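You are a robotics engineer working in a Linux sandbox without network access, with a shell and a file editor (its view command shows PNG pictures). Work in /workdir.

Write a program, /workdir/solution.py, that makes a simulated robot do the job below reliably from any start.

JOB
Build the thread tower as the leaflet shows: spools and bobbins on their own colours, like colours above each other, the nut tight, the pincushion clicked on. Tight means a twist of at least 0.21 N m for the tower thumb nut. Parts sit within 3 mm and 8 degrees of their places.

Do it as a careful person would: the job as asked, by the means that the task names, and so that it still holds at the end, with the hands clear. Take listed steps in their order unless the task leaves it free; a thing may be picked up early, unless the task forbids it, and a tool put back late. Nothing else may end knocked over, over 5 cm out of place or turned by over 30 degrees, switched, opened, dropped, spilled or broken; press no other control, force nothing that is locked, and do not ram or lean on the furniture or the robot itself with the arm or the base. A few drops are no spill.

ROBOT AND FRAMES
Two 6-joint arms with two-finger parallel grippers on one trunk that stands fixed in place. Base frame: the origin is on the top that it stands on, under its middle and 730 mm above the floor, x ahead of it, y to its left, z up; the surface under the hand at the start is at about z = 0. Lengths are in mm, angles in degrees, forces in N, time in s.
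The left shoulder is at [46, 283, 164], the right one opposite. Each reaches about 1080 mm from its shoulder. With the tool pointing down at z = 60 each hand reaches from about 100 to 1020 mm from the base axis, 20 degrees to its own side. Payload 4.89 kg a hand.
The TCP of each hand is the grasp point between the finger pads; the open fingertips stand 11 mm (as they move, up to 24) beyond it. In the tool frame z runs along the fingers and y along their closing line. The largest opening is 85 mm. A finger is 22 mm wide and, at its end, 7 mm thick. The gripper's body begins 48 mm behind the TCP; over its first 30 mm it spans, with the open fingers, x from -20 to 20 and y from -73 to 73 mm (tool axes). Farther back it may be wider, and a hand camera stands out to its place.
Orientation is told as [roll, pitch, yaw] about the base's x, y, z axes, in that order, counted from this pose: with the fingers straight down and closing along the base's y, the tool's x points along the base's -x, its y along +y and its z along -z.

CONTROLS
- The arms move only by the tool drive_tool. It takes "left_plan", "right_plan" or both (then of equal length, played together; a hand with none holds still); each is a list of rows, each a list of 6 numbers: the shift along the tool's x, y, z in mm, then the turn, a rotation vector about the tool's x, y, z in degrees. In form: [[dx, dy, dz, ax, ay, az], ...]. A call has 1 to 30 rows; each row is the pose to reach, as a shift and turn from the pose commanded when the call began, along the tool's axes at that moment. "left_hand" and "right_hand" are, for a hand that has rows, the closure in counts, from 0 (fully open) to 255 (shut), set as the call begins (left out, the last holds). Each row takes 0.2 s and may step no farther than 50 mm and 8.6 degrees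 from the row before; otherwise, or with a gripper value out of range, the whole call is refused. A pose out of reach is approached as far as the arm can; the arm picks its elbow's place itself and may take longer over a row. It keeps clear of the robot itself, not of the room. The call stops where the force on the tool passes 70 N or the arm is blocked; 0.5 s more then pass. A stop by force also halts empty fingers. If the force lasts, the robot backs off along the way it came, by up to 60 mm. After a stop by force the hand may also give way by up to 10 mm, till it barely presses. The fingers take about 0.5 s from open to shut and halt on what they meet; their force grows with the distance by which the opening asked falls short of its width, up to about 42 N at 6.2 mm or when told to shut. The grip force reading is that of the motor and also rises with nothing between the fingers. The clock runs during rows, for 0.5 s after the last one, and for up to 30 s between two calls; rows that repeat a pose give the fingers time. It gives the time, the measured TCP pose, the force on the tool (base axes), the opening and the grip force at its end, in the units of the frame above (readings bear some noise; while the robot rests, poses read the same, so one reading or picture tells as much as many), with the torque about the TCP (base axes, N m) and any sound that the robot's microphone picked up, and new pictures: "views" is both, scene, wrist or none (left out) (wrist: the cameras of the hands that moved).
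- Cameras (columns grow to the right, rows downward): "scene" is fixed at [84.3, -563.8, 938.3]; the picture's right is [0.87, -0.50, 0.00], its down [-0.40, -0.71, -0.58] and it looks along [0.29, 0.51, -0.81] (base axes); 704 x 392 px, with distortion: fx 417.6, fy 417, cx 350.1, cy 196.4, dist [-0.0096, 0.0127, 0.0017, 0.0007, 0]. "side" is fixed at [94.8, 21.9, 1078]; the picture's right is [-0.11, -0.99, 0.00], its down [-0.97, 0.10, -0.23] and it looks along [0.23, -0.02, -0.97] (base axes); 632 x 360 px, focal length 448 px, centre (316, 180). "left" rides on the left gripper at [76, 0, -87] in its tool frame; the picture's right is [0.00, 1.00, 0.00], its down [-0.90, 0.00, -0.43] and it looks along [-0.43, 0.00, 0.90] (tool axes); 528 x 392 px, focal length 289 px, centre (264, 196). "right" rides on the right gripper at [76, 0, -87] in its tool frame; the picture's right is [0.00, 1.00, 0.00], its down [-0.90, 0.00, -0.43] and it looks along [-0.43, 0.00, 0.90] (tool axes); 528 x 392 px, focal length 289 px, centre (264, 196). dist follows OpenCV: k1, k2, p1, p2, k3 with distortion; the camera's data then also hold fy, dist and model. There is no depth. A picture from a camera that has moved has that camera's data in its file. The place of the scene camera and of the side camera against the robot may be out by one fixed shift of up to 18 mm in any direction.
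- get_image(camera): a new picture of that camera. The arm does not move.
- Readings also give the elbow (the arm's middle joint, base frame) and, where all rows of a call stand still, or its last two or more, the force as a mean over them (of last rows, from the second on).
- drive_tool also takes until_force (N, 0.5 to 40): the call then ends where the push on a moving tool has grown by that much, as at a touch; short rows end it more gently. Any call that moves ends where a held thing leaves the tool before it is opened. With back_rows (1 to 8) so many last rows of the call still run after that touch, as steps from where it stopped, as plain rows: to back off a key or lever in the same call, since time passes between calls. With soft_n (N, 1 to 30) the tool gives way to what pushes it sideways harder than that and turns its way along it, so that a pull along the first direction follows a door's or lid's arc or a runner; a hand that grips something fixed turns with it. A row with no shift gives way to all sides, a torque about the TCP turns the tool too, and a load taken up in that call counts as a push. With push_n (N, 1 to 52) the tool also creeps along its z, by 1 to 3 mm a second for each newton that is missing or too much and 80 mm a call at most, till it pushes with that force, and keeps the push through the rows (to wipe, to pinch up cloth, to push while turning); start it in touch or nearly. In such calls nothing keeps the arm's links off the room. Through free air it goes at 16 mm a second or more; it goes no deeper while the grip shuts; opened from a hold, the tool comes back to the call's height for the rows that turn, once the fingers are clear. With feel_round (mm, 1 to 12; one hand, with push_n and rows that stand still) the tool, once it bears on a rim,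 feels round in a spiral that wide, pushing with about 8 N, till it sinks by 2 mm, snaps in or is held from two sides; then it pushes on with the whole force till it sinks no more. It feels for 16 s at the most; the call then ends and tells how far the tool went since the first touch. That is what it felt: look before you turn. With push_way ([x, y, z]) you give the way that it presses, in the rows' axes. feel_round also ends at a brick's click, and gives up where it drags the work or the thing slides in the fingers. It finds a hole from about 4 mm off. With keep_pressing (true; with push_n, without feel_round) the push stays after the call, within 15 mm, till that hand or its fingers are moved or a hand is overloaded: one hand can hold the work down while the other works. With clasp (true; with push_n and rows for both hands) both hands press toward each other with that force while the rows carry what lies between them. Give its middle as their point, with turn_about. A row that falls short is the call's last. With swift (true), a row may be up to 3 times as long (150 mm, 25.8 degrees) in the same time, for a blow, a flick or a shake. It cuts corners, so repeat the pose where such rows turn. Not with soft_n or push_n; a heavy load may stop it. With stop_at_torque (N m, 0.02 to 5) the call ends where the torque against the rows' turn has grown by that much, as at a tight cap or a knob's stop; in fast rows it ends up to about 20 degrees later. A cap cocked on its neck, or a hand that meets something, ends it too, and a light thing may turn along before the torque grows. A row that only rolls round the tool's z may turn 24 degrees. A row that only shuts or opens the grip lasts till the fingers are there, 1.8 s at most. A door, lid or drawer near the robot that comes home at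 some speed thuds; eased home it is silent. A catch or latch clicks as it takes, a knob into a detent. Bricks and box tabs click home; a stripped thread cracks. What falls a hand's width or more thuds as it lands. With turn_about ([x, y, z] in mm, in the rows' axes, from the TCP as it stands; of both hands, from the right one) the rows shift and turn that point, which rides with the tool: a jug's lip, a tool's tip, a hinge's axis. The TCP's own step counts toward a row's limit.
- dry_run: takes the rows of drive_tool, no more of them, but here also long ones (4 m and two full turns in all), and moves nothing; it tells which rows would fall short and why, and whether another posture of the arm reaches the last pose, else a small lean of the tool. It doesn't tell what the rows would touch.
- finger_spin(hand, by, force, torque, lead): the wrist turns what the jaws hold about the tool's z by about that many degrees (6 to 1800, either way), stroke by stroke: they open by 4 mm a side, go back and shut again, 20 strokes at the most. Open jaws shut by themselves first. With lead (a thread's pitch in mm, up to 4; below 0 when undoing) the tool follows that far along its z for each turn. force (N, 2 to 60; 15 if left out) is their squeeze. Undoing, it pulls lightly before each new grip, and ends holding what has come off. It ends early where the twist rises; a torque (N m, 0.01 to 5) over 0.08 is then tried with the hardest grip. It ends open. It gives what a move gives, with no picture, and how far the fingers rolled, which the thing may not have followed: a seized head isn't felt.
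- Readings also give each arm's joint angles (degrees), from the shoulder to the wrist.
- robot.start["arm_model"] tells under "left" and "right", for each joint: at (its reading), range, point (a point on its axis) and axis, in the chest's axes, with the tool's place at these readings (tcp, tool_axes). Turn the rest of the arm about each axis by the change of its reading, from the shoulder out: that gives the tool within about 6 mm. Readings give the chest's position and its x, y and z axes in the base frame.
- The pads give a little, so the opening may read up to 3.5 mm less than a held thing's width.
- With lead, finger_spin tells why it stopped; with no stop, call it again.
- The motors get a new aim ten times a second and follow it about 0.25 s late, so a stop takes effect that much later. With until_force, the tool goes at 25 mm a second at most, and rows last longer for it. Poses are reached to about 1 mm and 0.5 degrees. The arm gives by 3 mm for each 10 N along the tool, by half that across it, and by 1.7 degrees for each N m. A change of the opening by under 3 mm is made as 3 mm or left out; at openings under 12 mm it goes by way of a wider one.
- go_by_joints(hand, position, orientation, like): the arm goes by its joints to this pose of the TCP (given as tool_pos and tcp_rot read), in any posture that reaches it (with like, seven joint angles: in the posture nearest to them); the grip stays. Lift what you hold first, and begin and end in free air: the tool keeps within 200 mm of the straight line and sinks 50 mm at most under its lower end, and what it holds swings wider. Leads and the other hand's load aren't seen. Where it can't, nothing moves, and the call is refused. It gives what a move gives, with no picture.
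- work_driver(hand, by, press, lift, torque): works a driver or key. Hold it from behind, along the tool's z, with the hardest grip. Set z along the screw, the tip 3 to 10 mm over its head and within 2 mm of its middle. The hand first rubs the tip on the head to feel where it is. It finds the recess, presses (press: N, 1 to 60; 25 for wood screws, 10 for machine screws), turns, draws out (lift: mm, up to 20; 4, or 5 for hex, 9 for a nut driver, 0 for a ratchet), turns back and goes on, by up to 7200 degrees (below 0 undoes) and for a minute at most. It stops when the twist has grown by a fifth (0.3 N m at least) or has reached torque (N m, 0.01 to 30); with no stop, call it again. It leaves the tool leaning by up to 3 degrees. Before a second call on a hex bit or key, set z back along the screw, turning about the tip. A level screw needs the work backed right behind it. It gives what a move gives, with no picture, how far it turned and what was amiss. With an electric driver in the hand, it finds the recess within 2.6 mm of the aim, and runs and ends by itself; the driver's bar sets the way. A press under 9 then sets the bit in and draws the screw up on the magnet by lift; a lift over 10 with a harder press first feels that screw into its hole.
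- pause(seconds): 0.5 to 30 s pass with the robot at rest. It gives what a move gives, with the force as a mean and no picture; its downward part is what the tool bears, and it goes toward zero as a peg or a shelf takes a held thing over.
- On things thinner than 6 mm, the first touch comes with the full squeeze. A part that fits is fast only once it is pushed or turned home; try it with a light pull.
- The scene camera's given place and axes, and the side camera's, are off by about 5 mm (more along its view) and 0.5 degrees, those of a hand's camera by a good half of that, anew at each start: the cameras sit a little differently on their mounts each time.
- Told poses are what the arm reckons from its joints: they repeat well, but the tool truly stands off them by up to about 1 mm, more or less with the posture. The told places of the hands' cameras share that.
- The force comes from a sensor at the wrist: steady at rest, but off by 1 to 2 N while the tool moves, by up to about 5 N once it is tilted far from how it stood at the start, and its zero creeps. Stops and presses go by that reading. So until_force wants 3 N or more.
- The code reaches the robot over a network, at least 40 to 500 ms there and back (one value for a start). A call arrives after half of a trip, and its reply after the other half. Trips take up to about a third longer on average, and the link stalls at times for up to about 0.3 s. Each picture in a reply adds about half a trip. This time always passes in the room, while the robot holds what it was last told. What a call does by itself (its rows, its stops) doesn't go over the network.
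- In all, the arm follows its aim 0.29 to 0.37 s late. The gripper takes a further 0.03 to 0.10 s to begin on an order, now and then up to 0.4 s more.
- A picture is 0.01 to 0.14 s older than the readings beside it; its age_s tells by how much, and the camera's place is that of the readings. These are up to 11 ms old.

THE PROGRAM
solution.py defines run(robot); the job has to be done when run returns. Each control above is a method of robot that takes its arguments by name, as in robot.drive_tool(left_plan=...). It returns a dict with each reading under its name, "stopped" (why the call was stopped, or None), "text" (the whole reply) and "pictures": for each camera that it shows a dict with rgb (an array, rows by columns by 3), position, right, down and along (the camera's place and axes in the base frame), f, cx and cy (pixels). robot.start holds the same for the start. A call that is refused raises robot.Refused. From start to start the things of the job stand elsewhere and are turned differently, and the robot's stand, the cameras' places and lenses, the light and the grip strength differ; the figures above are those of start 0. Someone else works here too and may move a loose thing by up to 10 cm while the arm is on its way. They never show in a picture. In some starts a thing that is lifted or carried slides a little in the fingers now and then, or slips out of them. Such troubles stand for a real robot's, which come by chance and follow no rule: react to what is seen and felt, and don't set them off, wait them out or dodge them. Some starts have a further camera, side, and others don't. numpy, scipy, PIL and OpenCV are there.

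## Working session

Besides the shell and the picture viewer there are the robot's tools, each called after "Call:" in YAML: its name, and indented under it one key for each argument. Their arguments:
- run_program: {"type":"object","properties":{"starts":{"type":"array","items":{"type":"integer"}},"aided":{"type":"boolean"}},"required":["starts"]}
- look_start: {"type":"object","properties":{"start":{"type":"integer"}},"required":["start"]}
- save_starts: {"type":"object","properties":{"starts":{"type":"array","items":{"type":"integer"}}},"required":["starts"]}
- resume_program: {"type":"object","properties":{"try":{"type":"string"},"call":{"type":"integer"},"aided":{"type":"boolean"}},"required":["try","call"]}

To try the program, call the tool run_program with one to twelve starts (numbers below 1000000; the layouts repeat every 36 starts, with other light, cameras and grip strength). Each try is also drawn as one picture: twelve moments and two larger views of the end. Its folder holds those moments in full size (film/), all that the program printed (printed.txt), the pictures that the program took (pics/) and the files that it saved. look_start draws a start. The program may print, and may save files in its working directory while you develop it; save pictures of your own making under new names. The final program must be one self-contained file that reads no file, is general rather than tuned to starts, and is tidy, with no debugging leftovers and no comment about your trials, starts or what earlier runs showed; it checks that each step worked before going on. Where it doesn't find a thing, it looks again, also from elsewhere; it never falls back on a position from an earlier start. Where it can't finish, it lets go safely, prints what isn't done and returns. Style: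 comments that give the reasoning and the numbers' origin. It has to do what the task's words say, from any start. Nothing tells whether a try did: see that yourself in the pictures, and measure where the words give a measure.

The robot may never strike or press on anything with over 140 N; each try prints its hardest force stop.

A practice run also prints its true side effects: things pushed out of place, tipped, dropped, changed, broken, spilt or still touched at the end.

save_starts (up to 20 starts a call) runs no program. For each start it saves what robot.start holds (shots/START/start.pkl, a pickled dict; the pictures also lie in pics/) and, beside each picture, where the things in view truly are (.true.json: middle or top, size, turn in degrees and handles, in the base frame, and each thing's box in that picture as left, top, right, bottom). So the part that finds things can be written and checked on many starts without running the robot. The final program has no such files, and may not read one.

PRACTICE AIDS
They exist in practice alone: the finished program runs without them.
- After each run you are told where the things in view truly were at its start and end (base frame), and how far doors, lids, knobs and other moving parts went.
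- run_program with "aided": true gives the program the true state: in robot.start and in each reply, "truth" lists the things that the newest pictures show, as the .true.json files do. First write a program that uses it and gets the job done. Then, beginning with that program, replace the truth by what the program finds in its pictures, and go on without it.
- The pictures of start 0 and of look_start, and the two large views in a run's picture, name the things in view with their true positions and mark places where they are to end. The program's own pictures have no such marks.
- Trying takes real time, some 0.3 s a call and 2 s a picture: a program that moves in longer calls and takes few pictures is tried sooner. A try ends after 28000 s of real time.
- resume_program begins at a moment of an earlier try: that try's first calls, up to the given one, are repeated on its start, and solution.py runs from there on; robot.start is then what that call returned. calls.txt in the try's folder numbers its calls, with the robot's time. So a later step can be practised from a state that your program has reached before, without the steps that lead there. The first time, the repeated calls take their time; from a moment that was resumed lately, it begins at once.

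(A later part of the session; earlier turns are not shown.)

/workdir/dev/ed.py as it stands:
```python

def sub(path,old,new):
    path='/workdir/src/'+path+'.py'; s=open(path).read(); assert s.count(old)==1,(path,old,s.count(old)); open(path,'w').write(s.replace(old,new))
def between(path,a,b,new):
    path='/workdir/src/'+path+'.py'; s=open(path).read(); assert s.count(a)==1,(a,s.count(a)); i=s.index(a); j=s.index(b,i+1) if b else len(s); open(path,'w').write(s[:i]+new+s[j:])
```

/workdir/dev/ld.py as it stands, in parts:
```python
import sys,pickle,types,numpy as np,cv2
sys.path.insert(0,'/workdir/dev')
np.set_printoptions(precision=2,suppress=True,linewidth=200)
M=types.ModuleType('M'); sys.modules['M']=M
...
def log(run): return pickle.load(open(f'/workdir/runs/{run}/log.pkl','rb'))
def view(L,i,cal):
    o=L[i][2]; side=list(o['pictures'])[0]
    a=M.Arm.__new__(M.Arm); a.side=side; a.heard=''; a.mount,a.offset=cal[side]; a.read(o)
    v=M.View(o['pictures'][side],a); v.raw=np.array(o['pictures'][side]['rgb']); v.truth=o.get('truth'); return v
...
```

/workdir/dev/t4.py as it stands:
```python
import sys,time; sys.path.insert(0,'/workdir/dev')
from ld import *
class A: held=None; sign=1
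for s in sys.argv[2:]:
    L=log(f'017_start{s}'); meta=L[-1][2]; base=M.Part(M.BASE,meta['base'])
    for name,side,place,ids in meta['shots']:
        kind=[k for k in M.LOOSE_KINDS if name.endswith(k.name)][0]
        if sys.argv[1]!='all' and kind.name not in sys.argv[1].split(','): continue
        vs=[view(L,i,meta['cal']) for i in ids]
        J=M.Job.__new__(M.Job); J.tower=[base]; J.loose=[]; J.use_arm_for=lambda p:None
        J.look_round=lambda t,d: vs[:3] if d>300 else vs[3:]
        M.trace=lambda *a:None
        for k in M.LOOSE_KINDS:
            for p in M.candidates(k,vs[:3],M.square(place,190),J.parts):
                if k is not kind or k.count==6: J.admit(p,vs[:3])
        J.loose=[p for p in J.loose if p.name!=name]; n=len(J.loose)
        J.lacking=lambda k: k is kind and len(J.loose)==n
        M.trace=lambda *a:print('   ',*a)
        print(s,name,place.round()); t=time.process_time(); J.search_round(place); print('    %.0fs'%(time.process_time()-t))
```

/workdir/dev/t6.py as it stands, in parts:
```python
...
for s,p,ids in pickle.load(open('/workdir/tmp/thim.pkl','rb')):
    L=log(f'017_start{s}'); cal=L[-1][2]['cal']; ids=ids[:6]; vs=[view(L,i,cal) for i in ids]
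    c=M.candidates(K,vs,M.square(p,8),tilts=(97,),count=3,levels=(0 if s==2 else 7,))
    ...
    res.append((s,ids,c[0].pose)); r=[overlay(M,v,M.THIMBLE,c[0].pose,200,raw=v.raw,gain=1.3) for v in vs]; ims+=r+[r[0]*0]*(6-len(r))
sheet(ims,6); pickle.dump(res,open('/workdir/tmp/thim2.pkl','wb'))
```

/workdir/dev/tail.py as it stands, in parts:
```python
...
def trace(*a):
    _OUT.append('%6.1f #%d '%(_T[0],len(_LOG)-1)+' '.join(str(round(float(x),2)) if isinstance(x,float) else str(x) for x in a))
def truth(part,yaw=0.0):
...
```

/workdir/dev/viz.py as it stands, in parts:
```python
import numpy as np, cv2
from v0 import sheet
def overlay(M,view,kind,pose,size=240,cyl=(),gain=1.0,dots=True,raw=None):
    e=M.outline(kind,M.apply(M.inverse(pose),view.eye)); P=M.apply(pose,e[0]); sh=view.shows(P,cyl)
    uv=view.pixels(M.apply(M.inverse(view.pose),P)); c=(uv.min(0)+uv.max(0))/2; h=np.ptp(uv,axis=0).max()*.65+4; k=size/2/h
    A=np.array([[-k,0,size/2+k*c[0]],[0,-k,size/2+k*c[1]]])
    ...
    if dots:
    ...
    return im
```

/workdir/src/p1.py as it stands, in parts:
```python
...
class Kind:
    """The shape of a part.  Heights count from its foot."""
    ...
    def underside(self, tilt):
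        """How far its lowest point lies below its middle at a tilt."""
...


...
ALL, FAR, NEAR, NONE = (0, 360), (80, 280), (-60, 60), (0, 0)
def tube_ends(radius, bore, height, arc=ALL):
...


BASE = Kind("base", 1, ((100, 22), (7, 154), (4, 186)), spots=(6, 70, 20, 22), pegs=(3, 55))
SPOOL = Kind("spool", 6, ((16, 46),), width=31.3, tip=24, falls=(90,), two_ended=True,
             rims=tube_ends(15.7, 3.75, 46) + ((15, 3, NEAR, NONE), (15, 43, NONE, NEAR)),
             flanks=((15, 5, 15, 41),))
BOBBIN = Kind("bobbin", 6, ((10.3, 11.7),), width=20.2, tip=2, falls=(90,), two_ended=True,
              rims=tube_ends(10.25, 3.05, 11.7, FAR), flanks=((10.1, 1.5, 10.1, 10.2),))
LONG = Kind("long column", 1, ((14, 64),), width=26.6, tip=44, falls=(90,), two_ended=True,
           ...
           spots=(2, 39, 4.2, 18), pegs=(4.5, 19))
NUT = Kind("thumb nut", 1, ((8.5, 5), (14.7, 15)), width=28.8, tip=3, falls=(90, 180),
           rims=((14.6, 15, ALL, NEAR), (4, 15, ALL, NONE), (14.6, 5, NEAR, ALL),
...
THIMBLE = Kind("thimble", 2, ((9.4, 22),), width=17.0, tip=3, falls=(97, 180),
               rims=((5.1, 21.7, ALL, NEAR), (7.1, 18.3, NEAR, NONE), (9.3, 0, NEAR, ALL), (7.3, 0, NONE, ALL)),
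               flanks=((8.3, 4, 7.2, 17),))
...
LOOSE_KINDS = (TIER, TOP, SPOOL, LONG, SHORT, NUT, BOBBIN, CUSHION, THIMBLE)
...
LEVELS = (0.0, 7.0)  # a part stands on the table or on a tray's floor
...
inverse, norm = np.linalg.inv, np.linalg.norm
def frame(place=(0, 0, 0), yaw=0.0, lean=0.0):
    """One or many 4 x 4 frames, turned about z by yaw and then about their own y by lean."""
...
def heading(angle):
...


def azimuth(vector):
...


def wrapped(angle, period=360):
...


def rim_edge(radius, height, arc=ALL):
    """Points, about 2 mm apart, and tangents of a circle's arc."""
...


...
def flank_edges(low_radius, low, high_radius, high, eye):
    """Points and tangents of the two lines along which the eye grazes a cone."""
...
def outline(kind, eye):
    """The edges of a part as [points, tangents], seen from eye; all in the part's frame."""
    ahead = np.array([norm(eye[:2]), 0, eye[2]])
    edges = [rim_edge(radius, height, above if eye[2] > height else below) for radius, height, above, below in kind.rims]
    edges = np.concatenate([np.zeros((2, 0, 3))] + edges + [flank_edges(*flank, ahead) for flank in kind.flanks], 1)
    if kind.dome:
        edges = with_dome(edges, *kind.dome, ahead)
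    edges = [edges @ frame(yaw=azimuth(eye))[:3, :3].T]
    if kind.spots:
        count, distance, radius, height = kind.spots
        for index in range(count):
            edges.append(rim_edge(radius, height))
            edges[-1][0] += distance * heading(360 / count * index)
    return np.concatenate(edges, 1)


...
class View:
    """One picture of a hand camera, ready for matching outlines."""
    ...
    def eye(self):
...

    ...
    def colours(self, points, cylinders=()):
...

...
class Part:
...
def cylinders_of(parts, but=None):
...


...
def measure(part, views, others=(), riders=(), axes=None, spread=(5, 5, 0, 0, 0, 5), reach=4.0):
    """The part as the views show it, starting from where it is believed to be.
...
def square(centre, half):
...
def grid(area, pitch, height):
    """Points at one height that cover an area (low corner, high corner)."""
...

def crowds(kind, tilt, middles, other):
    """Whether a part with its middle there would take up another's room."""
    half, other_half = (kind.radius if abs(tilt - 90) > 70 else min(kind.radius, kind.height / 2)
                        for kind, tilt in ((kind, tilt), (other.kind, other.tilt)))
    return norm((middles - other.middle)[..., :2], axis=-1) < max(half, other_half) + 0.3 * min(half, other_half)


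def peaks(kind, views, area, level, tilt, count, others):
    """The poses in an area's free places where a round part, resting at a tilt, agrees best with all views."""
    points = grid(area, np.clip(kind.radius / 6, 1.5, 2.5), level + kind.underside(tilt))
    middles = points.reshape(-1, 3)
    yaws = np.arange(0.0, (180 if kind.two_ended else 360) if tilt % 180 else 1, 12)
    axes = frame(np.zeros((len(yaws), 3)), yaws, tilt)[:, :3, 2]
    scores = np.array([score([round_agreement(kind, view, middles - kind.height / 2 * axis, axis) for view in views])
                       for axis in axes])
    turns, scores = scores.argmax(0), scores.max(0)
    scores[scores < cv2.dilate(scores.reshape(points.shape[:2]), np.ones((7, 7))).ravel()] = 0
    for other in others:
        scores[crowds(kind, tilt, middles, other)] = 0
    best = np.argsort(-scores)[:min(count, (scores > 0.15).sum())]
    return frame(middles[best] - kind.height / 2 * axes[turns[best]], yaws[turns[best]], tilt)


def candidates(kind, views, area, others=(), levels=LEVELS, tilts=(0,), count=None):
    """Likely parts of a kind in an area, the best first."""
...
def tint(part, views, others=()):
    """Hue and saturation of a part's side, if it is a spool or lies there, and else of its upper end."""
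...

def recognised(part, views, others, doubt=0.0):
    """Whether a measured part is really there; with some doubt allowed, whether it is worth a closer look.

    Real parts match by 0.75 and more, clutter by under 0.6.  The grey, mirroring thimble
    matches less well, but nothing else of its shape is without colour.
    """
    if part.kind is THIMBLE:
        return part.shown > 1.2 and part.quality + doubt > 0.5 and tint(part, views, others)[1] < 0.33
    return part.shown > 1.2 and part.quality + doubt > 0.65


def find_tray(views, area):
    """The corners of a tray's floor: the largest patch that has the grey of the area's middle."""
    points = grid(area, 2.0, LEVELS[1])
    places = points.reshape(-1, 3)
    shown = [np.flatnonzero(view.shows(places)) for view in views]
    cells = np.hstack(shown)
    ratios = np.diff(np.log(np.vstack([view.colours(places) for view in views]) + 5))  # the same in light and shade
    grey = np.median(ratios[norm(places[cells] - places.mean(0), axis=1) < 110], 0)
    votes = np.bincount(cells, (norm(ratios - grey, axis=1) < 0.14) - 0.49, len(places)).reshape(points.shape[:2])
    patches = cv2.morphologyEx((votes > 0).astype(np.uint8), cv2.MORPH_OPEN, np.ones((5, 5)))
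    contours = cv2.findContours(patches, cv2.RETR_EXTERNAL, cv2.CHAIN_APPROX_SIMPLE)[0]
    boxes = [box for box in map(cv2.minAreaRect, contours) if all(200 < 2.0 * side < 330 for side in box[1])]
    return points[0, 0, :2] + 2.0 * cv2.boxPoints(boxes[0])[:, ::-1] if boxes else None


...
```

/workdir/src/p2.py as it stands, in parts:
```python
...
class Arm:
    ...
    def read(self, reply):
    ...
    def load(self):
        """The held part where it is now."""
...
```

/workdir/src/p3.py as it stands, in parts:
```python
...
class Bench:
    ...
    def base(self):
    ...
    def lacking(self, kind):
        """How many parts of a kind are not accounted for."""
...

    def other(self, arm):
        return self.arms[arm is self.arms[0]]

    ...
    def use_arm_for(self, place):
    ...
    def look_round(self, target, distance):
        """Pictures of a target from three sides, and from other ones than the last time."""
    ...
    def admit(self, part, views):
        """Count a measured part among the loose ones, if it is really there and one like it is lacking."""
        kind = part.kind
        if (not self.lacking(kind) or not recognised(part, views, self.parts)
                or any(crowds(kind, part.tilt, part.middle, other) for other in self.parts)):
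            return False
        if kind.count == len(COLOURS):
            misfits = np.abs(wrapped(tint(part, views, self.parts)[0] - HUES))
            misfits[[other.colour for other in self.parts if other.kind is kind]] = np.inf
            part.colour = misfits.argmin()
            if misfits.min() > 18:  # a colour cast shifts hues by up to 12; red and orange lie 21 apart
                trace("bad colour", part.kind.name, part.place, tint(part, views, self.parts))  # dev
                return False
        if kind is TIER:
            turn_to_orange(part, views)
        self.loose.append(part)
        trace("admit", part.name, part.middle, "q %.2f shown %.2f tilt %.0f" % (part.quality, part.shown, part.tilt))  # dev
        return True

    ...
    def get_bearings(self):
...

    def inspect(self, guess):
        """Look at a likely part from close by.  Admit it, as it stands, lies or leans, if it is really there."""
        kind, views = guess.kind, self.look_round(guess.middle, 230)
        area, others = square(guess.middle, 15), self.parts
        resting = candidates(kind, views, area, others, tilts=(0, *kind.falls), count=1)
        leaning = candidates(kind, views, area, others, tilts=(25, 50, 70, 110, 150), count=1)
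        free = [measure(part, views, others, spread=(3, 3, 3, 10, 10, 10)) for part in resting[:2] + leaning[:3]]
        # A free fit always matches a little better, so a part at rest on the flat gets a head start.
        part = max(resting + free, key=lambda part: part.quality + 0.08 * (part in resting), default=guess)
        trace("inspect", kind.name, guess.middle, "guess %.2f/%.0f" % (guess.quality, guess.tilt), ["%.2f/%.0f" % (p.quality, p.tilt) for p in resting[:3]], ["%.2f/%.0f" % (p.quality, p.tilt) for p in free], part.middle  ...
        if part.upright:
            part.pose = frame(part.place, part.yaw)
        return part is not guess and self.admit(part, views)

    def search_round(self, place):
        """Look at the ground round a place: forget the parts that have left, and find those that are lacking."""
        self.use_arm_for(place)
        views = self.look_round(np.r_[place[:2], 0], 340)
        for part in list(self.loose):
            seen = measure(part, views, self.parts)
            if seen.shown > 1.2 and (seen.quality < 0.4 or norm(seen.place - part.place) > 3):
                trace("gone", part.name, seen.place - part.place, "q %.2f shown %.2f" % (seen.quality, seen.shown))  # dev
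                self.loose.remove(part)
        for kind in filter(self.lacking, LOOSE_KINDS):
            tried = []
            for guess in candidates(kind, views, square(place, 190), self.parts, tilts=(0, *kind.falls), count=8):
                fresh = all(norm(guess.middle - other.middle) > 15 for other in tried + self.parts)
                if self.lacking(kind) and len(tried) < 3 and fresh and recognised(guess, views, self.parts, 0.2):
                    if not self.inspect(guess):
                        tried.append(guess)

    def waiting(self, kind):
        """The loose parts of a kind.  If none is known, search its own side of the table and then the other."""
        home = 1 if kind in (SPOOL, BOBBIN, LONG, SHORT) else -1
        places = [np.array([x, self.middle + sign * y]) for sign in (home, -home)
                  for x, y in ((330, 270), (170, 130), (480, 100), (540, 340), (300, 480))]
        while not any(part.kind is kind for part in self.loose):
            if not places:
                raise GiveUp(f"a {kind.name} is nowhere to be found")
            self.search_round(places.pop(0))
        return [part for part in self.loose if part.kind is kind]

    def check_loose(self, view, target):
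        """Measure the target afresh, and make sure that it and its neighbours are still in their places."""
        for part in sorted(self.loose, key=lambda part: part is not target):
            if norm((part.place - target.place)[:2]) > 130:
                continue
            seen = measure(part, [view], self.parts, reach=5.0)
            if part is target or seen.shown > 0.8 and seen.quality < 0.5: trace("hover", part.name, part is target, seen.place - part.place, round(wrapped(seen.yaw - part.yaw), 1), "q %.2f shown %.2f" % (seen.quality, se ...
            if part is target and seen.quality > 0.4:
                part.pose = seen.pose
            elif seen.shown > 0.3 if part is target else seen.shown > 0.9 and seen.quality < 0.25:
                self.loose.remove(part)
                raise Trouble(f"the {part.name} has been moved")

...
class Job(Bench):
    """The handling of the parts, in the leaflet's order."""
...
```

View /workdir/tmp/a.png

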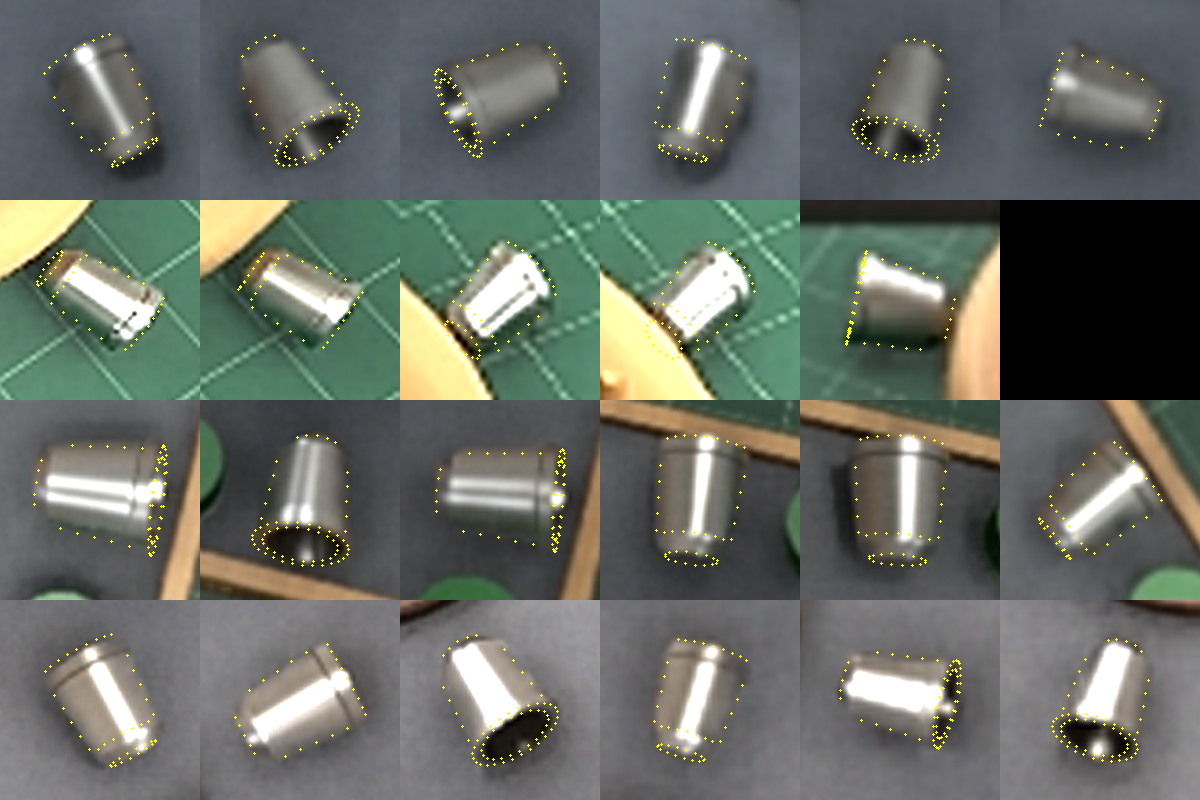

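```bash
cd /workdir && cat > dev/t7.py <<'E'
import sys,time; sys.path.insert(0,'/workdir/dev')
from ld import *
import dataclasses
def contrast(part,views):
    out=[]
    for v in views:
        ring=M.heading(np.arange(0,360,20))@v.pose[:3,:3].T
        inner=v.colours(part.middle+np.vstack([1.5*ring,4*ring])); outer=v.colours(part.middle+16*ring)
        if len(inner)>20 and len(outer)>9:
            out.append(np.percentile(M.norm(np.log((inner.mean(0)+10)/(outer+10)),axis=1),15))
    return np.median(out) if out else 0
V={'old':M.THIMBLE,
'a':dataclasses.replace(M.THIMBLE,rims=((5.1,21.7,M.FAR,M.NEAR),(8.6,0,M.NEAR,M.ALL)),flanks=((8.3,4,7.2,17),)),
'b':dataclasses.replace(M.THIMBLE,rims=((5.1,21.7,M.ALL,M.NEAR),(9.2,0,M.NEAR,M.NONE),(8,0,M.NONE,M.ALL)),flanks=((8.3,4,7.2,17),)),
}
for (s,ids,pose),side in zip(pickle.load(open('/workdir/tmp/thim2.pkl','rb')),('right','left','left','right')):
    L=log(f'017_start{s}'); meta=L[-1][2]; true=M.Part(M.THIMBLE,pose)
    place,ids=[x[2:] for x in meta['shots'] if x[0]=='thimble' and x[1]==side][0]
    vs=[view(L,i,meta['cal']) for i in ids]
    J=M.Job.__new__(M.Job); J.tower=[M.Part(M.BASE,meta['base'])]; J.loose=[]
    for k in M.LOOSE_KINDS[:-1]:
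        for p in M.candidates(k,vs[:3],M.square(place,190),J.parts): J.admit(p,vs[:3])
    for n in sys.argv[1:]:
        K=V[n]
        c=M.candidates(K,vs[:3],M.square(place,190),J.parts,tilts=(97,),count=40)
        r=[(contrast(p,vs[:3]),p.quality,M.tint(p,vs[:3])[1],i,M.norm(p.middle-true.middle)) for i,p in enumerate(c) if p.shown>1.2]
        r=sorted([x for x in r if x[2]<0.33],reverse=True)
        print(s,side,n,' '.join('%s%.2f/q%.2f/#%d'%('*'*(x[4]<12),x[0],x[1],x[3]) for x in r[:7]))
        c=M.candidates(K,vs[3:],M.square(true.middle,15),J.parts,tilts=(0,97,180),count=2)
        print('     close',' '.join('%.2f/q%.2f/t%d/d%.1f/a%d'%(contrast(p,vs[3:]),p.quality,p.tilt,M.norm(p.middle-true.middle),M.wrapped(M.azimuth(p.pose[:3,2])-M.azimuth(pose[:3,2]))) for p in c[:4]))
E
export OMP_NUM_THREADS=1 OPENBLAS_NUM_THREADS=1; python3 dev/t7.py old a b
```

```text
Traceback (most recent call last):
  File "/workdir/dev/t7.py", line 28, in <module>
    print(s,side,n,' '.join('%s%.2f/q%.2f/#%d'%('*'*(x[4]<12),x[0],x[1],x[3]) for x in r[:7]))
                   ~~~~~~~~^^^^^^^^^^^^^^^^^^^^^^^^^^^^^^^^^^^^^^^^^^^^^^^^^^^^^^^^^^^^^^^^^^
  File "/workdir/dev/t7.py", line 28, in <genexpr>
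    print(s,side,n,' '.join('%s%.2f/q%.2f/#%d'%('*'*(x[4]<12),x[0],x[1],x[3]) for x in r[:7]))
                                                ~~~^^~~~~~~~~
TypeError: can't multiply sequence by non-int of type 'numpy.bool'
```

```bash
cd /workdir && sed -i "s/'\*'\*(x\[4\]<12)/'*'*int(x[4]<12)/" dev/t7.py; export OMP_NUM_THREADS=1 OPENBLAS_NUM_THREADS=1; python3 dev/t7.py old a b
```

```text
0 right old *0.49/q0.41/#46 *0.48/q0.49/#5 *0.37/q0.43/#26 0.29/q0.42/#39 0.24/q0.31/#75 0.21/q0.51/#0 0.18/q0.43/#33
     close 0.52/q0.46/t97/d0.9/a-1 0.04/q0.38/t97/d16.3/a76 0.41/q0.36/t97/d8.1/a99 0.16/q0.28/t97/d14.0/a84
0 right a *0.53/q0.54/#0 *0.40/q0.40/#17 0.25/q0.42/#10 0.18/q0.40/#13 0.17/q0.47/#1 0.17/q0.38/#27 0.15/q0.43/#6
     close 0.53/q0.50/t97/d1.0/a3 0.60/q0.47/t97/d7.2/a0 0.56/q0.39/t0/d5.4/a74 0.05/q0.31/t97/d16.6/a77
0 right b *0.52/q0.39/#20 *0.48/q0.53/#0 0.23/q0.31/#65 *0.21/q0.33/#55 0.20/q0.31/#68 0.19/q0.29/#71 0.18/q0.41/#8
     close 0.51/q0.48/t97/d1.2/a1 0.05/q0.33/t97/d16.5/a78 0.43/q0.31/t97/d7.1/a-168 0.16/q0.29/t97/d13.8/a78
2 left old *0.86/q0.43/#49 *0.72/q0.56/#2 0.16/q0.49/#14 0.15/q0.49/#15 0.14/q0.46/#30 0.14/q0.42/#51 0.13/q0.47/#25
     close 0.74/q0.68/t97/d8.1/a-10 0.59/q0.65/t97/d16.0/a-12 0.35/q0.49/t97/d9.7/a-93 0.37/q0.43/t180/d15.8/a-20
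2 left a *0.86/q0.57/#3 *0.82/q0.66/#1 0.28/q0.41/#52 0.16/q0.42/#48 0.15/q0.43/#40 0.13/q0.31/#76 0.12/q0.43/#45
     close 0.00/q0.58/t0/d21.5/a-20 0.65/q0.48/t97/d16.8/a-20 0.30/q0.46/t97/d12.2/a-87 0.14/q0.46/t97/d10.6/a-95
2 left b *0.87/q0.53/#8 *0.72/q0.57/#2 0.25/q0.32/#78 0.15/q0.43/#51 0.15/q0.44/#45 0.14/q0.38/#71 0.12/q0.50/#19
     close 0.43/q0.73/t97/d12.3/a-8 0.19/q0.46/t97/d10.5/a-89 0.21/q0.45/t97/d12.5/a-93 0.45/q0.43/t97/d5.3/a-21
5 left old *0.90/q0.29/#78 *0.33/q0.32/#69 0.27/q0.30/#75 *0.23/q0.31/#73 0.19/q0.34/#65 0.14/q0.30/#77 0.13/q0.36/#56
     close 0.25/q0.45/t97/d5.6/a100 0.51/q0.40/t97/d8.1/a102 0.49/q0.38/t97/d8.8/a99 0.06/q0.31/t97/d17.1/a-74
5 left a *0.70/q0.45/#31 *0.63/q0.41/#49 0.32/q0.40/#52 0.29/q0.42/#42 0.29/q0.42/#43 0.16/q0.29/#78 0.12/q0.36/#66
     close 1.04/q0.50/t97/d0.2/a0 0.55/q0.36/t97/d8.5/a-4 0.54/q0.33/t0/d6.1/a-97 1.02/q0.32/t0/d3.3/a-97
5 left b *1.08/q0.39/#50 *0.27/q0.37/#61 0.27/q0.33/#70 0.26/q0.28/#77 0.20/q0.20/#79 0.14/q0.41/#45 0.12/q0.48/#15
     close 1.05/q0.51/t97/d0.4/a1 0.19/q0.36/t97/d10.5/a-7 0.35/q0.32/t97/d9.3/a-3 0.18/q0.32/t97/d13.1/a8
5 right old *1.19/q0.54/#1 *0.31/q0.30/#78 0.14/q0.45/#20 0.14/q0.48/#9 *0.13/q0.39/#59 0.11/q0.47/#10 0.10/q0.49/#6
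     close 1.06/q0.53/t97/d7.5/a0 1.10/q0.48/t97/d0.3/a3 0.07/q0.31/t97/d14.5/a86 0.06/q0.28/t97/d16.0/a74
5 right a *1.18/q0.60/#1 *0.71/q0.37/#53 *0.19/q0.27/#78 0.13/q0.43/#26 0.12/q0.28/#77 0.11/q0.41/#30 0.11/q0.35/#66
     close 1.10/q0.65/t97/d0.4/a2 1.00/q0.47/t97/d7.5/a1 0.35/q0.34/t0/d6.8/a-103 0.28/q0.32/t0/d5.7/a-103
5 right b *1.18/q0.57/#0 *0.73/q0.38/#47 0.42/q0.32/#73 0.11/q0.30/#77 0.10/q0.35/#65 0.09/q0.32/#74 0.08/q0.42/#24
     close 1.09/q0.56/t97/d0.4/a1 1.05/q0.54/t97/d7.6/a0 0.34/q0.32/t0/d6.9/a-103 1.05/q0.30/t0/d3.7/a-103
```

```bash
cd /workdir && cat > dev/t8.py <<'E'
import sys,time; sys.path.insert(0,'/workdir/dev')
from ld import *
from dataclasses import replace
A,N,F,O=M.ALL,M.NEAR,M.FAR,M.NONE
S={'nut':[],'bob':[],'thim':[]}
for s in (0,2,5,10):
    L=log(f'017_start{s}'); meta=L[-1][2]
    for name,side,place,ids in meta['shots']:
        for key,K,t,ok in (('nut',M.NUT,0,name=='thumb nut'),('bob',M.BOBBIN,90,name.endswith('bobbin') and (s==10 or (s,name[0]) in((0,'g'),(2,'y')))),('thim',M.THIMBLE,180*(side=='left'),name=='thimble' and (s,side) in((2,'right'),(10,'left'),(10,'right')))):
            if ok:
                vs=[view(L,i,meta['cal']) for i in ids]; S[key].append((M.candidates(K,vs[:3],M.square(place,90),tilts=(t,))[0].pose,vs))
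def test(key,K,label):
    print(key,label,'far',*['%.2f'%M.measure(M.Part(K,p),vs[:3]).quality for p,vs in S[key]],'close',*['%.2f'%M.measure(M.Part(K,p),vs[3:]).quality for p,vs in S[key]],'dz',*['%.1f'%(M.measure(M.Part(K,p),vs[3:],spread=(3,3,3,0,0,5)).place[2]-p[2,3]) for p,vs in S[key]])
for r,h,b in ((14.6,15,4),(14.6,14,4),(14.2,15,4),(14.2,14,4),(14.2,14,3.6),(14.6,13,4),(13.8,15,3.6)):
    test('nut',replace(M.NUT,rims=((r,h,A,N),(b,h,A,O),(14.6,5,N,A))),(r,h,b))
for label,rims,fl in (('now',M.BOBBIN.rims,M.BOBBIN.flanks),('ALL',M.tube_ends(10.25,3.05,11.7),M.BOBBIN.flanks),('9.7',M.BOBBIN.rims,((9.7,2,9.7,9.7),)),('9.3',M.BOBBIN.rims,((9.3,2,9.3,9.7),)),('nobore',M.BOBBIN.rims[::2],((9.7,2,9.7,9.7),)),('r10',M.tube_ends(10,3.05,11.7,F),((9.7,2,9.7,9.7),))):
    test('bob',replace(M.BOBBIN,rims=rims,flanks=fl),label)
for label,rims in (('now',M.THIMBLE.rims),('a',((5.1,21.7,F,N),(8.6,0,N,A))),('c',((5.1,21.7,F,N),(9.3,0.5,N,O),(8.6,0,O,A))),('d',((5.1,21.7,A,N),(9.3,0.5,N,O),(8.6,0,O,A))),('e',((5.1,21.7,F,N),(9.6,2.4,N,O),(8.6,0,O,A)))):
    test('thim',replace(M.THIMBLE,rims=rims),label)
E
export OMP_NUM_THREADS=1 OPENBLAS_NUM_THREADS=1; python3 dev/t8.py; grep -n -A3 '^THIMBLE' tmp/src_v1/p1.py
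```

```text
nut (14.6, 15, 4) far 0.86 0.91 0.88 0.85 close 0.75 0.86 0.79 0.77 dz -2.3 -1.3 -1.4 -1.6
nut (14.6, 14, 4) far 0.87 0.92 0.90 0.86 close 0.81 0.90 0.84 0.81 dz -1.3 -0.5 -0.6 -0.8
nut (14.2, 15, 4) far 0.83 0.88 0.86 0.82 close 0.75 0.84 0.79 0.75 dz -1.5 -0.8 -1.0 -1.0
nut (14.2, 14, 4) far 0.84 0.88 0.86 0.82 close 0.78 0.85 0.79 0.77 dz -0.4 0.2 0.0 -0.1
nut (14.2, 14, 3.6) far 0.85 0.88 0.86 0.84 close 0.76 0.82 0.77 0.76 dz -0.0 0.3 0.2 0.1
nut (14.6, 13, 4) far 0.87 0.91 0.89 0.86 close 0.84 0.89 0.83 0.81 dz -0.2 0.6 0.6 0.3
nut (13.8, 15, 3.6) far 0.80 0.82 0.81 0.79 close 0.71 0.78 0.72 0.71 dz -0.5 0.5 -0.6 -0.3
bob now far 0.67 0.50 0.63 0.56 0.60 close 0.59 0.22 0.73 0.65 0.62 dz 0.9 4.1 -0.3 -0.5 -1.2
bob ALL far 0.64 0.46 0.63 0.57 0.60 close 0.61 0.19 0.73 0.63 0.61 dz 0.6 3.6 -0.4 -0.6 -1.1
bob 9.7 far 0.69 0.50 0.62 0.60 0.61 close 0.61 0.24 0.74 0.65 0.63 dz 0.7 0.1 -0.4 -0.6 -1.2
bob 9.3 far 0.67 0.50 0.62 0.59 0.62 close 0.56 0.32 0.71 0.63 0.63 dz 1.4 0.5 -0.3 -0.5 -1.1
bob nobore far 0.83 0.57 0.65 0.75 0.69 close 0.68 0.25 0.78 0.74 0.70 dz 0.1 3.6 -0.3 -0.5 -1.0
bob r10 far 0.68 0.50 0.63 0.60 0.64 close 0.61 0.25 0.75 0.64 0.63 dz 0.7 3.8 -0.4 -0.5 -0.9
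thim now far 0.63 0.82 0.60 close 0.73 0.81 0.64 dz 0.0 0.3 -0.7
thim a far 0.60 0.74 0.57 close 0.66 0.73 0.61 dz -0.8 -2.3 -1.0
thim c far 0.61 0.74 0.56 close 0.72 0.73 0.62 dz -0.1 -2.3 -0.6
thim d far 0.62 0.74 0.63 close 0.73 0.73 0.64 dz -0.1 -2.3 -0.8
thim e far 0.61 0.74 0.59 close 0.73 0.73 0.56 dz -0.3 -2.3 -1.0
61:THIMBLE = Kind("thimble", 2, ((9.5, 22),),
62-               ((5.1, 21.5, ALL, 0), (7, 18.5, NEAR, 0), (9.6, 2.4, NEAR, 0)),
63-               ((8.2, 5, 7.2, 16),), width=17.3, tip=3)
64-CUSHION = Kind("pincushion", 1, ((26, 45),),
```

```bash
cd /workdir && cat > tmp/e3.py <<'E'
import sys; sys.path.insert(0,'/workdir/dev')
from ed import *
sub('p1','''    edges = [rim_edge(radius, height, above if eye[2] > height else below) for radius, height, above, below in kind.rims]
    edges = np.concatenate([np.zeros((2, 0, 3))] + edges + [flank_edges(*flank, ahead) for flank in kind.flanks], 1)
''','''    edges = [np.zeros((2, 0, 3))] + [flank_edges(*flank, ahead) for flank in kind.flanks]
    for radius, height, *arcs in kind.rims:
        edge_on = radius * abs(eye[2] - height) < 1.5 * norm(eye)  # its two sides then merge into one line
        edges.append(rim_edge(radius, height, min(arcs, key=np.ptp) if edge_on else arcs[int(eye[2] < height)]))
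    edges = np.concatenate(edges, 1)
''')
sub('p1','((15, 3, NEAR, NONE), (15, 43, NONE, NEAR))','((15, 3, NEAR, NONE), (15, 43, NONE, NEAR))')
sub('p1','flanks=((10.1, 1.5, 10.1, 10.2),)','flanks=((9.8, 2, 9.8, 9.7),)')
between('p1','NUT = Kind(','CUSHION = Kind','''NUT = Kind("thumb nut", 1, ((8.5, 5), (14.7, 14)), width=28.8, tip=3, falls=(90, 180),
           rims=((14.6, 13.7, ALL, NEAR), (4, 13.7, ALL, NONE), (14.6, 5, NEAR, ALL),
                 (8.5, 0, NONE, ALL), (4, 0, NONE, ALL)),
           flanks=((14.6, 6, 14.6, 13),))
THIMBLE = Kind("thimble", 2, ((9.4, 22),), width=17.0, tip=3, falls=(97, 180),
               rims=((5.1, 21.7, ALL, NEAR), (9.2, 0.3, NEAR, NEAR), (7.6, 0, NONE, ALL)),
               flanks=((8.3, 4, 7.2, 17),))
''')
between('p1','def crowds(','def peaks(','''def crowds(kind, tilt, middles, others):
    """Whether a part with its middle there would take up the room of one of the others."""
    half = kind.radius if abs(tilt - 90) > 70 else min(kind.radius, kind.height / 2)
    heights, crowded = middles[..., 2], np.zeros(middles.shape[:-1], bool)
    for x, y, radius, bottom, top in cylinders_of(others):
        beside = np.hypot(middles[..., 0] - x, middles[..., 1] - y) > max(half, radius) + 0.3 * min(half, radius)
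        crowded |= ~beside & (heights > bottom) & (heights - kind.underside(tilt) < top - 3)
    return crowded


''')
sub('p1','''def peaks(kind, views, area, level, tilt, count, others):
    """The poses in an area's free places where a round part, resting at a tilt, agrees best with all views."""
    points = grid(area, np.clip(kind.radius / 6, 1.5, 2.5), level + kind.underside(tilt))
    middles = points.reshape(-1, 3)
''','''def peaks(kind, views, area, level, tilt, count, others):
    """The poses in an area's free places where a round part, resting at a tilt, agrees best with all views.

    The level that it rests on is a height, or a function that gives the height at each place.
    """
    points = grid(area, np.clip(kind.radius / 6, 1.5, 2.5), kind.underside(tilt))
    points[..., 2] += level(points) if callable(level) else level
    middles = points.reshape(-1, 3)
''')
sub('p1','''    for other in others:
        scores[crowds(kind, tilt, middles, other)] = 0
''','''    scores[crowds(kind, tilt, middles, others)] = 0
''')
between('p1','def recognised(','def find_tray(','''def contrast(part, views):
    """How much the colour of a small part differs from nearly all that surrounds it, as a log ratio."""
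    found = [0.0]
    for view in views:
        ring = heading(np.arange(0, 360, 20)) @ view.pose[:3, :3].T
        inner, outer = (view.colours(part.middle + points) for points in (np.vstack([1.5 * ring, 4 * ring]), 16 * ring))
        if len(inner) > 20 and len(outer) > 9:
            found.append(np.percentile(norm(np.log((inner.mean(0) + 10) / (outer + 10)), axis=1), 15))
    return np.median(found[1:] or found)


def conviction(part, views, others):
    """How far the evidence for a measured part exceeds what clutter gives: over 0, it is really there.

    Real parts match by 0.75 and more, clutter by under 0.6.  The mirroring thimble matches less well, but
    nothing else of its shape is without colour.  A small fallen part shows few edges, but stands out as a patch.
    """
    if part.shown < 1.2 or part.kind is THIMBLE and tint(part, views, others)[1] > 0.33:
        return -1.0
    if part.kind in (BOBBIN, THIMBLE) and not part.upright:
        return part.quality + min(contrast(part, views), 0.5) / 2 - 0.65
    return part.quality - (0.5 if part.kind is THIMBLE else 0.65)


''')
sub('p3','''        if (not self.lacking(kind) or not recognised(part, views, self.parts)
                or any(crowds(kind, part.tilt, part.middle, other) for other in self.parts)):''',
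'''        if (not self.lacking(kind) or conviction(part, views, self.parts) < 0
                or crowds(kind, part.tilt, part.middle, self.parts)):''')
sub('p3','''    def other(self, arm):''','''    def ground(self, places):
        """The height of what lies under each place: the table, a tray's floor, or the base."""
        places, heights = places[..., :2], np.zeros(places.shape[:-1])
        for low, high in self.trays.values():
            heights[((places > low) & (places < high)).all(-1)] = LEVELS[1]
        heights[norm(places - self.base.place[:2], axis=-1) < BASE.radius] = BASE.body[0][1]
        return heights

    def other(self, arm):''')
between('p3','    def inspect(self','    def waiting(self','''    def inspect(self, guess):
        """Look at a likely part from close by.  Admit it, as it stands, lies or leans, if it is really there."""
        kind, views = guess.kind, self.look_round(guess.middle, 230)
        area, others = square(guess.middle, 15), self.parts
        resting, leaning = (candidates(kind, views, area, others, [self.ground], tilts, 2)[:3]
                            for tilts in ((0, *kind.falls), (25, 50, 70, 110, 150)))
        free = [measure(part, views, others, spread=(3, 3, 3, 10, 10, 10)) for part in resting + leaning]
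        free = [part for part in free if part.bottom > self.ground(part.middle) - 1.5]
        # A free fit always matches a little better, so a part at rest on the flat gets a head start.
        part = max(resting + free, key=lambda part: part.quality + 0.12 * (part in resting), default=guess)
        trace("inspect", kind.name, guess.middle, "guess %.2f/%.0f" % (guess.quality, guess.tilt), ["%.2f/%.0f" % (p.quality, p.tilt) for p in resting[:3]], ["%.2f/%.0f" % (p.quality, p.tilt) for p in free], part.middle - guess.middle, "conv %.2f" % conviction(part, views, others), truth(part))  # dev
        if part.upright:
            part.pose = frame(part.place, part.yaw)
        return part is not guess and self.admit(part, views)

    def search_round(self, place):
        """Look at the ground round a place: forget the parts that have left, and find those that are lacking."""
        self.use_arm_for(place)
        views = self.look_round(np.r_[place[:2], 0], 340)
        for part in list(self.loose):
            seen = measure(part, views, self.parts)
            if seen.shown > 1.2 and (seen.quality < 0.35 or norm(seen.middle - part.middle) > 3):
                trace("gone", part.name, seen.place - part.place, "q %.2f shown %.2f" % (seen.quality, seen.shown))  # dev
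                self.loose.remove(part)
        for kind in filter(self.lacking, LOOSE_KINDS):
            guesses = candidates(kind, views, square(place, 200), self.parts, [self.ground], (0, *kind.falls), 25)
            doubts, tried = [-conviction(guess, views, self.parts) for guess in guesses], []
            for doubt, guess in sorted(zip(doubts, guesses), key=lambda pair: pair[0]):
                fresh = all(norm(guess.middle - other.middle) > 15 for other in tried + self.parts)
                if self.lacking(kind) and len(tried) < 3 and doubt < 0.2 and fresh and not self.inspect(guess):
                    tried.append(guess)

''')
E
python3 tmp/e3.py; python3 - <<'E'
s=open('/workdir/dev/t4.py').read()
s=s.replace("        M.trace=lambda *a:None\n","        M.trace=lambda *a:None; J.trays=trays\n")
s=s.replace("    for name,side,place,ids in meta['shots']:","""    P=[i for i,x in enumerate(L) if isinstance(x[2],dict) and x[2].get('pictures')]; trays={}
    for k,sg in ((4,-1),(12,1)):
        c=M.find_tray([view(L,i,meta['cal']) for i in P[k:k+4]],M.square(np.array([350,base.place[1]+275*sg]),np.array([250,220]))); trays[sg]=c.min(0),c.max(0)
    for name,side,place,ids in meta['shots']:""")
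s=s.replace("if k is not kind or k.count==6: J.admit(p,vs[:3])","J.admit(p,vs[:3])").replace("J.loose if p.name!=name]","J.loose if p.name!=name]")
open('/workdir/dev/t4.py','w').write(s)
E
cd dev; export OMP_NUM_THREADS=1 OPENBLAS_NUM_THREADS=1; K="bobbin,thimble,thimble tier,short column"; (python3 t4.py "$K" 0 2 > ../tmp/t4a.txt 2>&1 &  python3 t4.py "$K" 5 10 > ../tmp/t4b.txt 2>&1; wait); cat ../tmp/t4a.txt ../tmp/t4b.txt | tr -d "'," | sed 's/  */ /g; s/admit.*/ADMIT/; s/inspect [a-z ]*//' | tr '\n' ' ' | sed 's/\([0-9]s\) /\1\n/g' | cut -c1-520
```

```text
0 green bobbin [486. 172. 0.]  [465.86 208.55 10.3 ] guess 0.83/90 [0.89/90 0.40/90 0.39/0] [0.89/88 0.42/88 0.36/13 0.67/78 0.59/97 0.41/48] [0.03 0.04 0. ] conv 0.49   ADMIT  3s
0 orange bobbin [295. 228. 0.]  [465.69 208.66 10.3 ] guess 0.77/90 [0.70/90 0.38/0 0.21/90] [0.69/87 0.39/8 0.21/90 0.59/113 0.52/28] [-0.37 0.06 0. ] conv 0.30   ADMIT  3s
0 thimble [ 309. -385. 0.]  [ 309.43 -383.67 14.99] guess 0.58/97 [0.45/97 0.28/97 0.26/0] [0.37/101 0.28/5 0.39/107 0.37/112 0.32/57] [0.08 0.21 0. ] conv 0.04   ADMIT  6s
0 thimble tier [ 274. -244. 0.]  [ 275.69 -236.27 16. ] guess 0.83/0 [0.81/0] [0.81/1 0.81/1] [-0.19 0.04 0. ] conv 0.16   ADMIT  0s
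2 yellow bobbin [394. 195. 0.]  [392.08 264.2 17.3 ] guess 0.79/90 [0.80/90 0.34/0] [0.91/89 0.73/90 0.50/47 0.57/66] [-0.27 0.04 0. ] conv 0.40   ADMIT  3s
2 orange bobbin [317. 259. 0.]  [392.24 264.52 17.3 ] guess 0.89/90 [0.92/90 0.32/90 0.28/0] [0.95/89 0.37/87 0.47/47 0.35/110] [-0.03 0.12 0. ] conv 0.52   ADMIT  3s
2 thimble [259. 133. 0.]  [192.05 -45.08 7.99] guess 0.67/97 [0.64/97 0.45/97 0.41/180] [0.75/97 0.43/95 0.74/46 0.77/73 0.70/110] [ 8.59 -14.32 4.39] conv -1.00   [192.78 323.51 7.99] guess 0.48/97 [0.48/97 0.39/97 0.30/180] [0.47/94 0.33/175 0.56/109 0.59/64 0.51/29] [ 4.67 13.34 0. ] conv -1.00   [127.23 222.81 11. ] guess 0.37/0 [0.65/180 0.55/97 0.33/0] [0.57/178 0.48/72 0.44/27] [-15.06 14.72 -0.3 ] conv -1.00   8s
2 thimble [ 310. -389. 0.]  [ 307.72 -405.53 18. ] guess 0.62/0 [0.72/0 0.40/180 0.40/97] [0.73/1 0.41/178 0.38/94 0.41/153 0.40/41] [ 0.26 -0.31 0. ] conv 0.22   ADMIT  8s
2 short column [328. 118. 0.]  [330.16 107.87 21. ] guess 0.56/90 [0.49/90 0.34/0] [0.73/106 0.36/3 0.82/109 0.38/151 0.37/22] [ 0.34 -2.9 4.32] conv 0.17   ADMIT  3s
2 thimble tier [ 283. -232. 0.]  [ 282.47 -228.92 16. ] guess 0.72/0 [0.65/0] [0.80/3 0.80/3] [0.02 0.1 2.48] conv 0.15   ADMIT  0s
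5 yellow bobbin [286. 371. 0.]  [359.66 246.42 17.3 ] guess 0.71/90 [0.85/0 0.49/90 0.22/90] [0.85/1 0.57/98 0.25/87 0.67/84 0.71/99] [ 0.21 0.01 -4.45] conv 0.20   ADMIT  3s
5 green bobbin [296. 296. 0.]  [267.25 215.08 12.85] guess 0.81/0 [0.83/0 0.45/90] [0.86/4 0.68/18 0.79/177 0.61/33] [0.15 0.17 0. ] conv 0.18   ADMIT  3s
5 orange bobbin [223. 251. 0.]  [322.66 267.63 12.85] guess 0.88/0 [0.87/0 0.48/90] [0.88/1 0.86/179 0.87/2 0.47/66] [-0.04 0.27 0. ] conv 0.22   ADMIT  3s
5 thimble [302. 221. 0.]  [301.09 216.51 14.99] guess 0.58/97 [0.61/97 0.30/0 0.28/97] [0.62/96 0.24/10 0.37/73 0.42/56] [-0.15 0.02 0. ] conv 0.21   ADMIT  7s
5 thimble [ 292. -230. 0.]  [ 291.56 -219.52 14.99] guess 0.62/97 [0.59/97 0.30/0 0.29/0] [0.61/101 0.29/5 0.27/2 0.59/102 0.36/61 0.43/66] [-0.24 0.22 0. ] conv 0.19   ADMIT  6s
5 short column [370. 225. 0.]  [376.79 215.89 21. ] guess 0.72/90 [0.81/90 0.34/0] [0.81/88 0.33/1 0.47/70 0.59/97 0.37/55] [0.02 0.3 0. ] conv 0.16   ADMIT  2s
5 thimble tier [ 274. -144. 0.]  [ 274.81 -137.35 16. ] guess 0.86/0 [0.80/0] [0.80/0 0.80/0] [-0.05 -0. 0. ] conv 0.15   ADMIT  0s
10 green bobbin [494. 156. 0.]  [430.54 197.39 17.3 ] guess 0.78/90 [0.83/90 0.42/0 0.37/90] [0.84/89 0.42/6 0.44/85 0.59/104 0.83/89 0.46/48] [ 0.09 -0.33 0. ] conv 0.40   ADMIT  3s
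10 yellow bobbin [225. 255. 0.]  [281.44 232.13 17.3 ] guess 0.85/90 [0.89/90 0.43/0] [0.91/90 0.64/115 0.40/48] [ 0.04 -0.15 0. ] conv 0.49   ADMIT  3s
10 orange bobbin [297. 247. 0.]  [347.36 246.92 17.3 ] guess 0.88/90 [0.88/90 0.43/0 0.10/90] [0.91/90 0.16/88 0.83/82 0.64/106] [ 0.09 -0.52 0. ] conv 0.48   ADMIT  3s
10 thimble [302. 115. 0.]  [304.8 178.47 17.7 ] guess 0.78/180 [0.81/180 0.39/0 0.35/97] [0.80/178 0.43/4 0.74/150 0.52/22 0.55/115] [-0.2 0.14 0. ] conv 0.41   ADMIT  6s
10 thimble [ 239. -321. 0.]  [ 247.67 -319.37 18. ] guess 0.62/0 [0.63/0 0.44/180 0.32/97] [0.65/1 0.31/95 0.40/73] [-0.34 -0.54 0. ] conv 0.13   ADMIT  7s
10 short column [344. 133. 0.]  [371.39 205.99 21. ] guess 0.82/90 [0.79/90 0.33/0] [0.79/89 0.46/69 0.52/105 0.38/51] [-0.06 0.04 0. ] conv 0.14   ADMIT  3s
10 thimble tier [ 276. -244. 0.]  [ 278.53 -237.39 16. ] guess 0.81/0 [0.80/0] [0.80/0 0.80/0] [ 0.28 -0.29 0. ] conv 0.15   ADMIT  0s
```

```bash
cd /workdir && cat > tmp/e4.py <<'E'
import sys; sys.path.insert(0,'/workdir/dev')
from ed import *
sub('p1','return part.quality + min(contrast(part, views), 0.5) / 2 - 0.65','return part.quality + 0.8 * min(contrast(part, views), 0.5) - 0.75')
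sub('p3','(seen.quality < 0.35 or norm(seen.middle','(seen.quality < 0.5 * part.quality or norm(seen.middle')
sub('p3','''            if part is target and seen.quality > 0.4:
                part.pose = seen.pose
            elif seen.shown > 0.3 if part is target else seen.shown > 0.9 and seen.quality < 0.25:''','''            if part is target and seen.quality > 0.5 * part.quality:
                part.pose = seen.pose
            elif part is target and seen.shown > 0.3 or seen.shown > 0.9 and seen.quality < 0.3 * part.quality:''')
E
python3 tmp/e4.py; cat > dev/t2.py <<'E'
import sys,time,glob; sys.path.insert(0,'/workdir/dev')
from ld import *
# replay the first look round of logged runs through the present Bench
class FA(M.Arm):
    def __init__(s,side): s.side=side; s.sign=1 if side=='left' else -1; s.mount=np.eye(4); s.offset=np.zeros(3); s.heard=''; s.held=None
for d in sorted(sum((glob.glob(f'/workdir/runs/{a}') for a in sys.argv[1:]),[])):
    L=pickle.load(open(d+'/log.pkl','rb')); P=[x[2] for x in L if isinstance(x[2],dict) and x[2].get('pictures')][:16]; del L
    J=M.Job.__new__(M.Job); J.arms=[FA('left'),FA('right')]; J.active=None; J.tower=[]; J.loose=[]; J.trays={}; J.furniture=[]; J.park=lambda a:None
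    def look(*a):
        o=P.pop(0); a=J.active; a.read(o); return M.View(o['pictures'][a.side],a)
    J.look_at=look; rej={}; adm=J.admit
    def admit(p,v):
        c=M.conviction(p,v,J.parts); cr=M.crowds(p.kind,0,p.middle,J.parts); r=adm(p,v)
        if not r and not cr: rej[p.kind.name]=max(rej.get(p.kind.name,-1),c)
        p.c=c; return r
    J.admit=admit
    try: J.get_bearings()
    except IndexError: print('MORE',[k.name for k in M.LOOSE_KINDS if J.lacking(k)])
    print(d[14:],'min conv',*['%.2f'%min([p.c for p in J.loose if p.kind is k] or [9]) for k in M.LOOSE_KINDS],'| worst clutter',*['%s %.2f'%x for x in sorted(rej.items(),key=lambda x:-x[1])[:3]])
E
export OMP_NUM_THREADS=1 OPENBLAS_NUM_THREADS=1; (python3 dev/t2.py '015*' '016_start1*' > tmp/t4a.txt 2>&1 & python3 dev/t2.py '016_start[2-9]' > tmp/t4b.txt 2>&1; wait); cat tmp/t4a.txt tmp/t4b.txt
```

```text
015_start0 min conv 0.25 0.17 0.15 0.22 0.26 0.25 0.23 0.17 0.02 | worst clutter thumb nut 0.05 thimble -0.06 bobbin -0.09
015_start14 min conv 0.28 0.20 0.18 0.23 0.23 0.27 0.20 0.19 0.07 | worst clutter thumb nut 0.05 thimble -0.08 bobbin -0.09
015_start3 min conv 0.29 0.17 0.16 0.24 0.24 0.26 0.22 0.16 0.15 | worst clutter thumb nut 0.01 thimble -0.06 bobbin -0.10
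016_start1 min conv 0.27 0.18 0.15 0.21 0.27 0.27 0.19 0.21 0.18 | worst clutter thumb nut 0.03 bobbin -0.10 short column -0.13
016_start10 min conv 0.26 0.16 0.12 0.24 0.24 0.25 0.23 0.18 0.10 | worst clutter thumb nut 0.05 thimble -0.05 bobbin -0.07
016_start11 min conv 0.28 0.18 0.15 0.20 0.28 0.27 0.22 0.19 0.19 | worst clutter thumb nut 0.03 thimble -0.08 pincushion -0.12
016_start12 min conv 0.27 0.16 0.09 0.18 0.23 0.28 0.18 0.17 0.16 | worst clutter thumb nut 0.02 thimble -0.02 short column -0.10
016_start13 min conv 0.28 0.22 0.19 0.23 0.24 0.28 0.22 0.20 0.12 | worst clutter thumb nut 0.03 thimble -0.05 bobbin -0.09
016_start2 min conv 0.28 0.20 0.10 0.24 0.24 0.26 0.24 0.18 0.12 | worst clutter thumb nut 0.04 bobbin -0.04 thimble -0.08
016_start4 min conv 0.26 0.17 0.06 0.18 0.20 0.22 0.14 0.18 0.06 | worst clutter thumb nut 0.07 thimble -0.09 short column -0.14
016_start5 min conv 0.27 0.17 0.11 0.20 0.24 0.26 0.19 0.17 0.13 | worst clutter thumb nut 0.02 thimble -0.09 bobbin -0.12
016_start6 min conv 0.28 0.18 0.10 0.16 0.19 0.24 0.15 0.24 0.10 | worst clutter thumb nut 0.02 thimble -0.09 bobbin -0.12
016_start7 min conv 0.30 0.17 0.15 0.21 0.24 0.29 0.22 0.22 0.15 | worst clutter thumb nut -0.01 thimble -0.06 bobbin -0.09
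016_start8 min conv 0.28 0.18 0.15 0.22 0.25 0.26 0.20 0.20 0.15 | worst clutter thumb nut -0.02 thimble -0.08 bobbin -0.09
016_start9 min conv 0.28 0.20 0.14 0.23 0.28 0.25 0.24 0.17 0.03 | worst clutter thumb nut 0.05 bobbin -0.06 thimble -0.11
```

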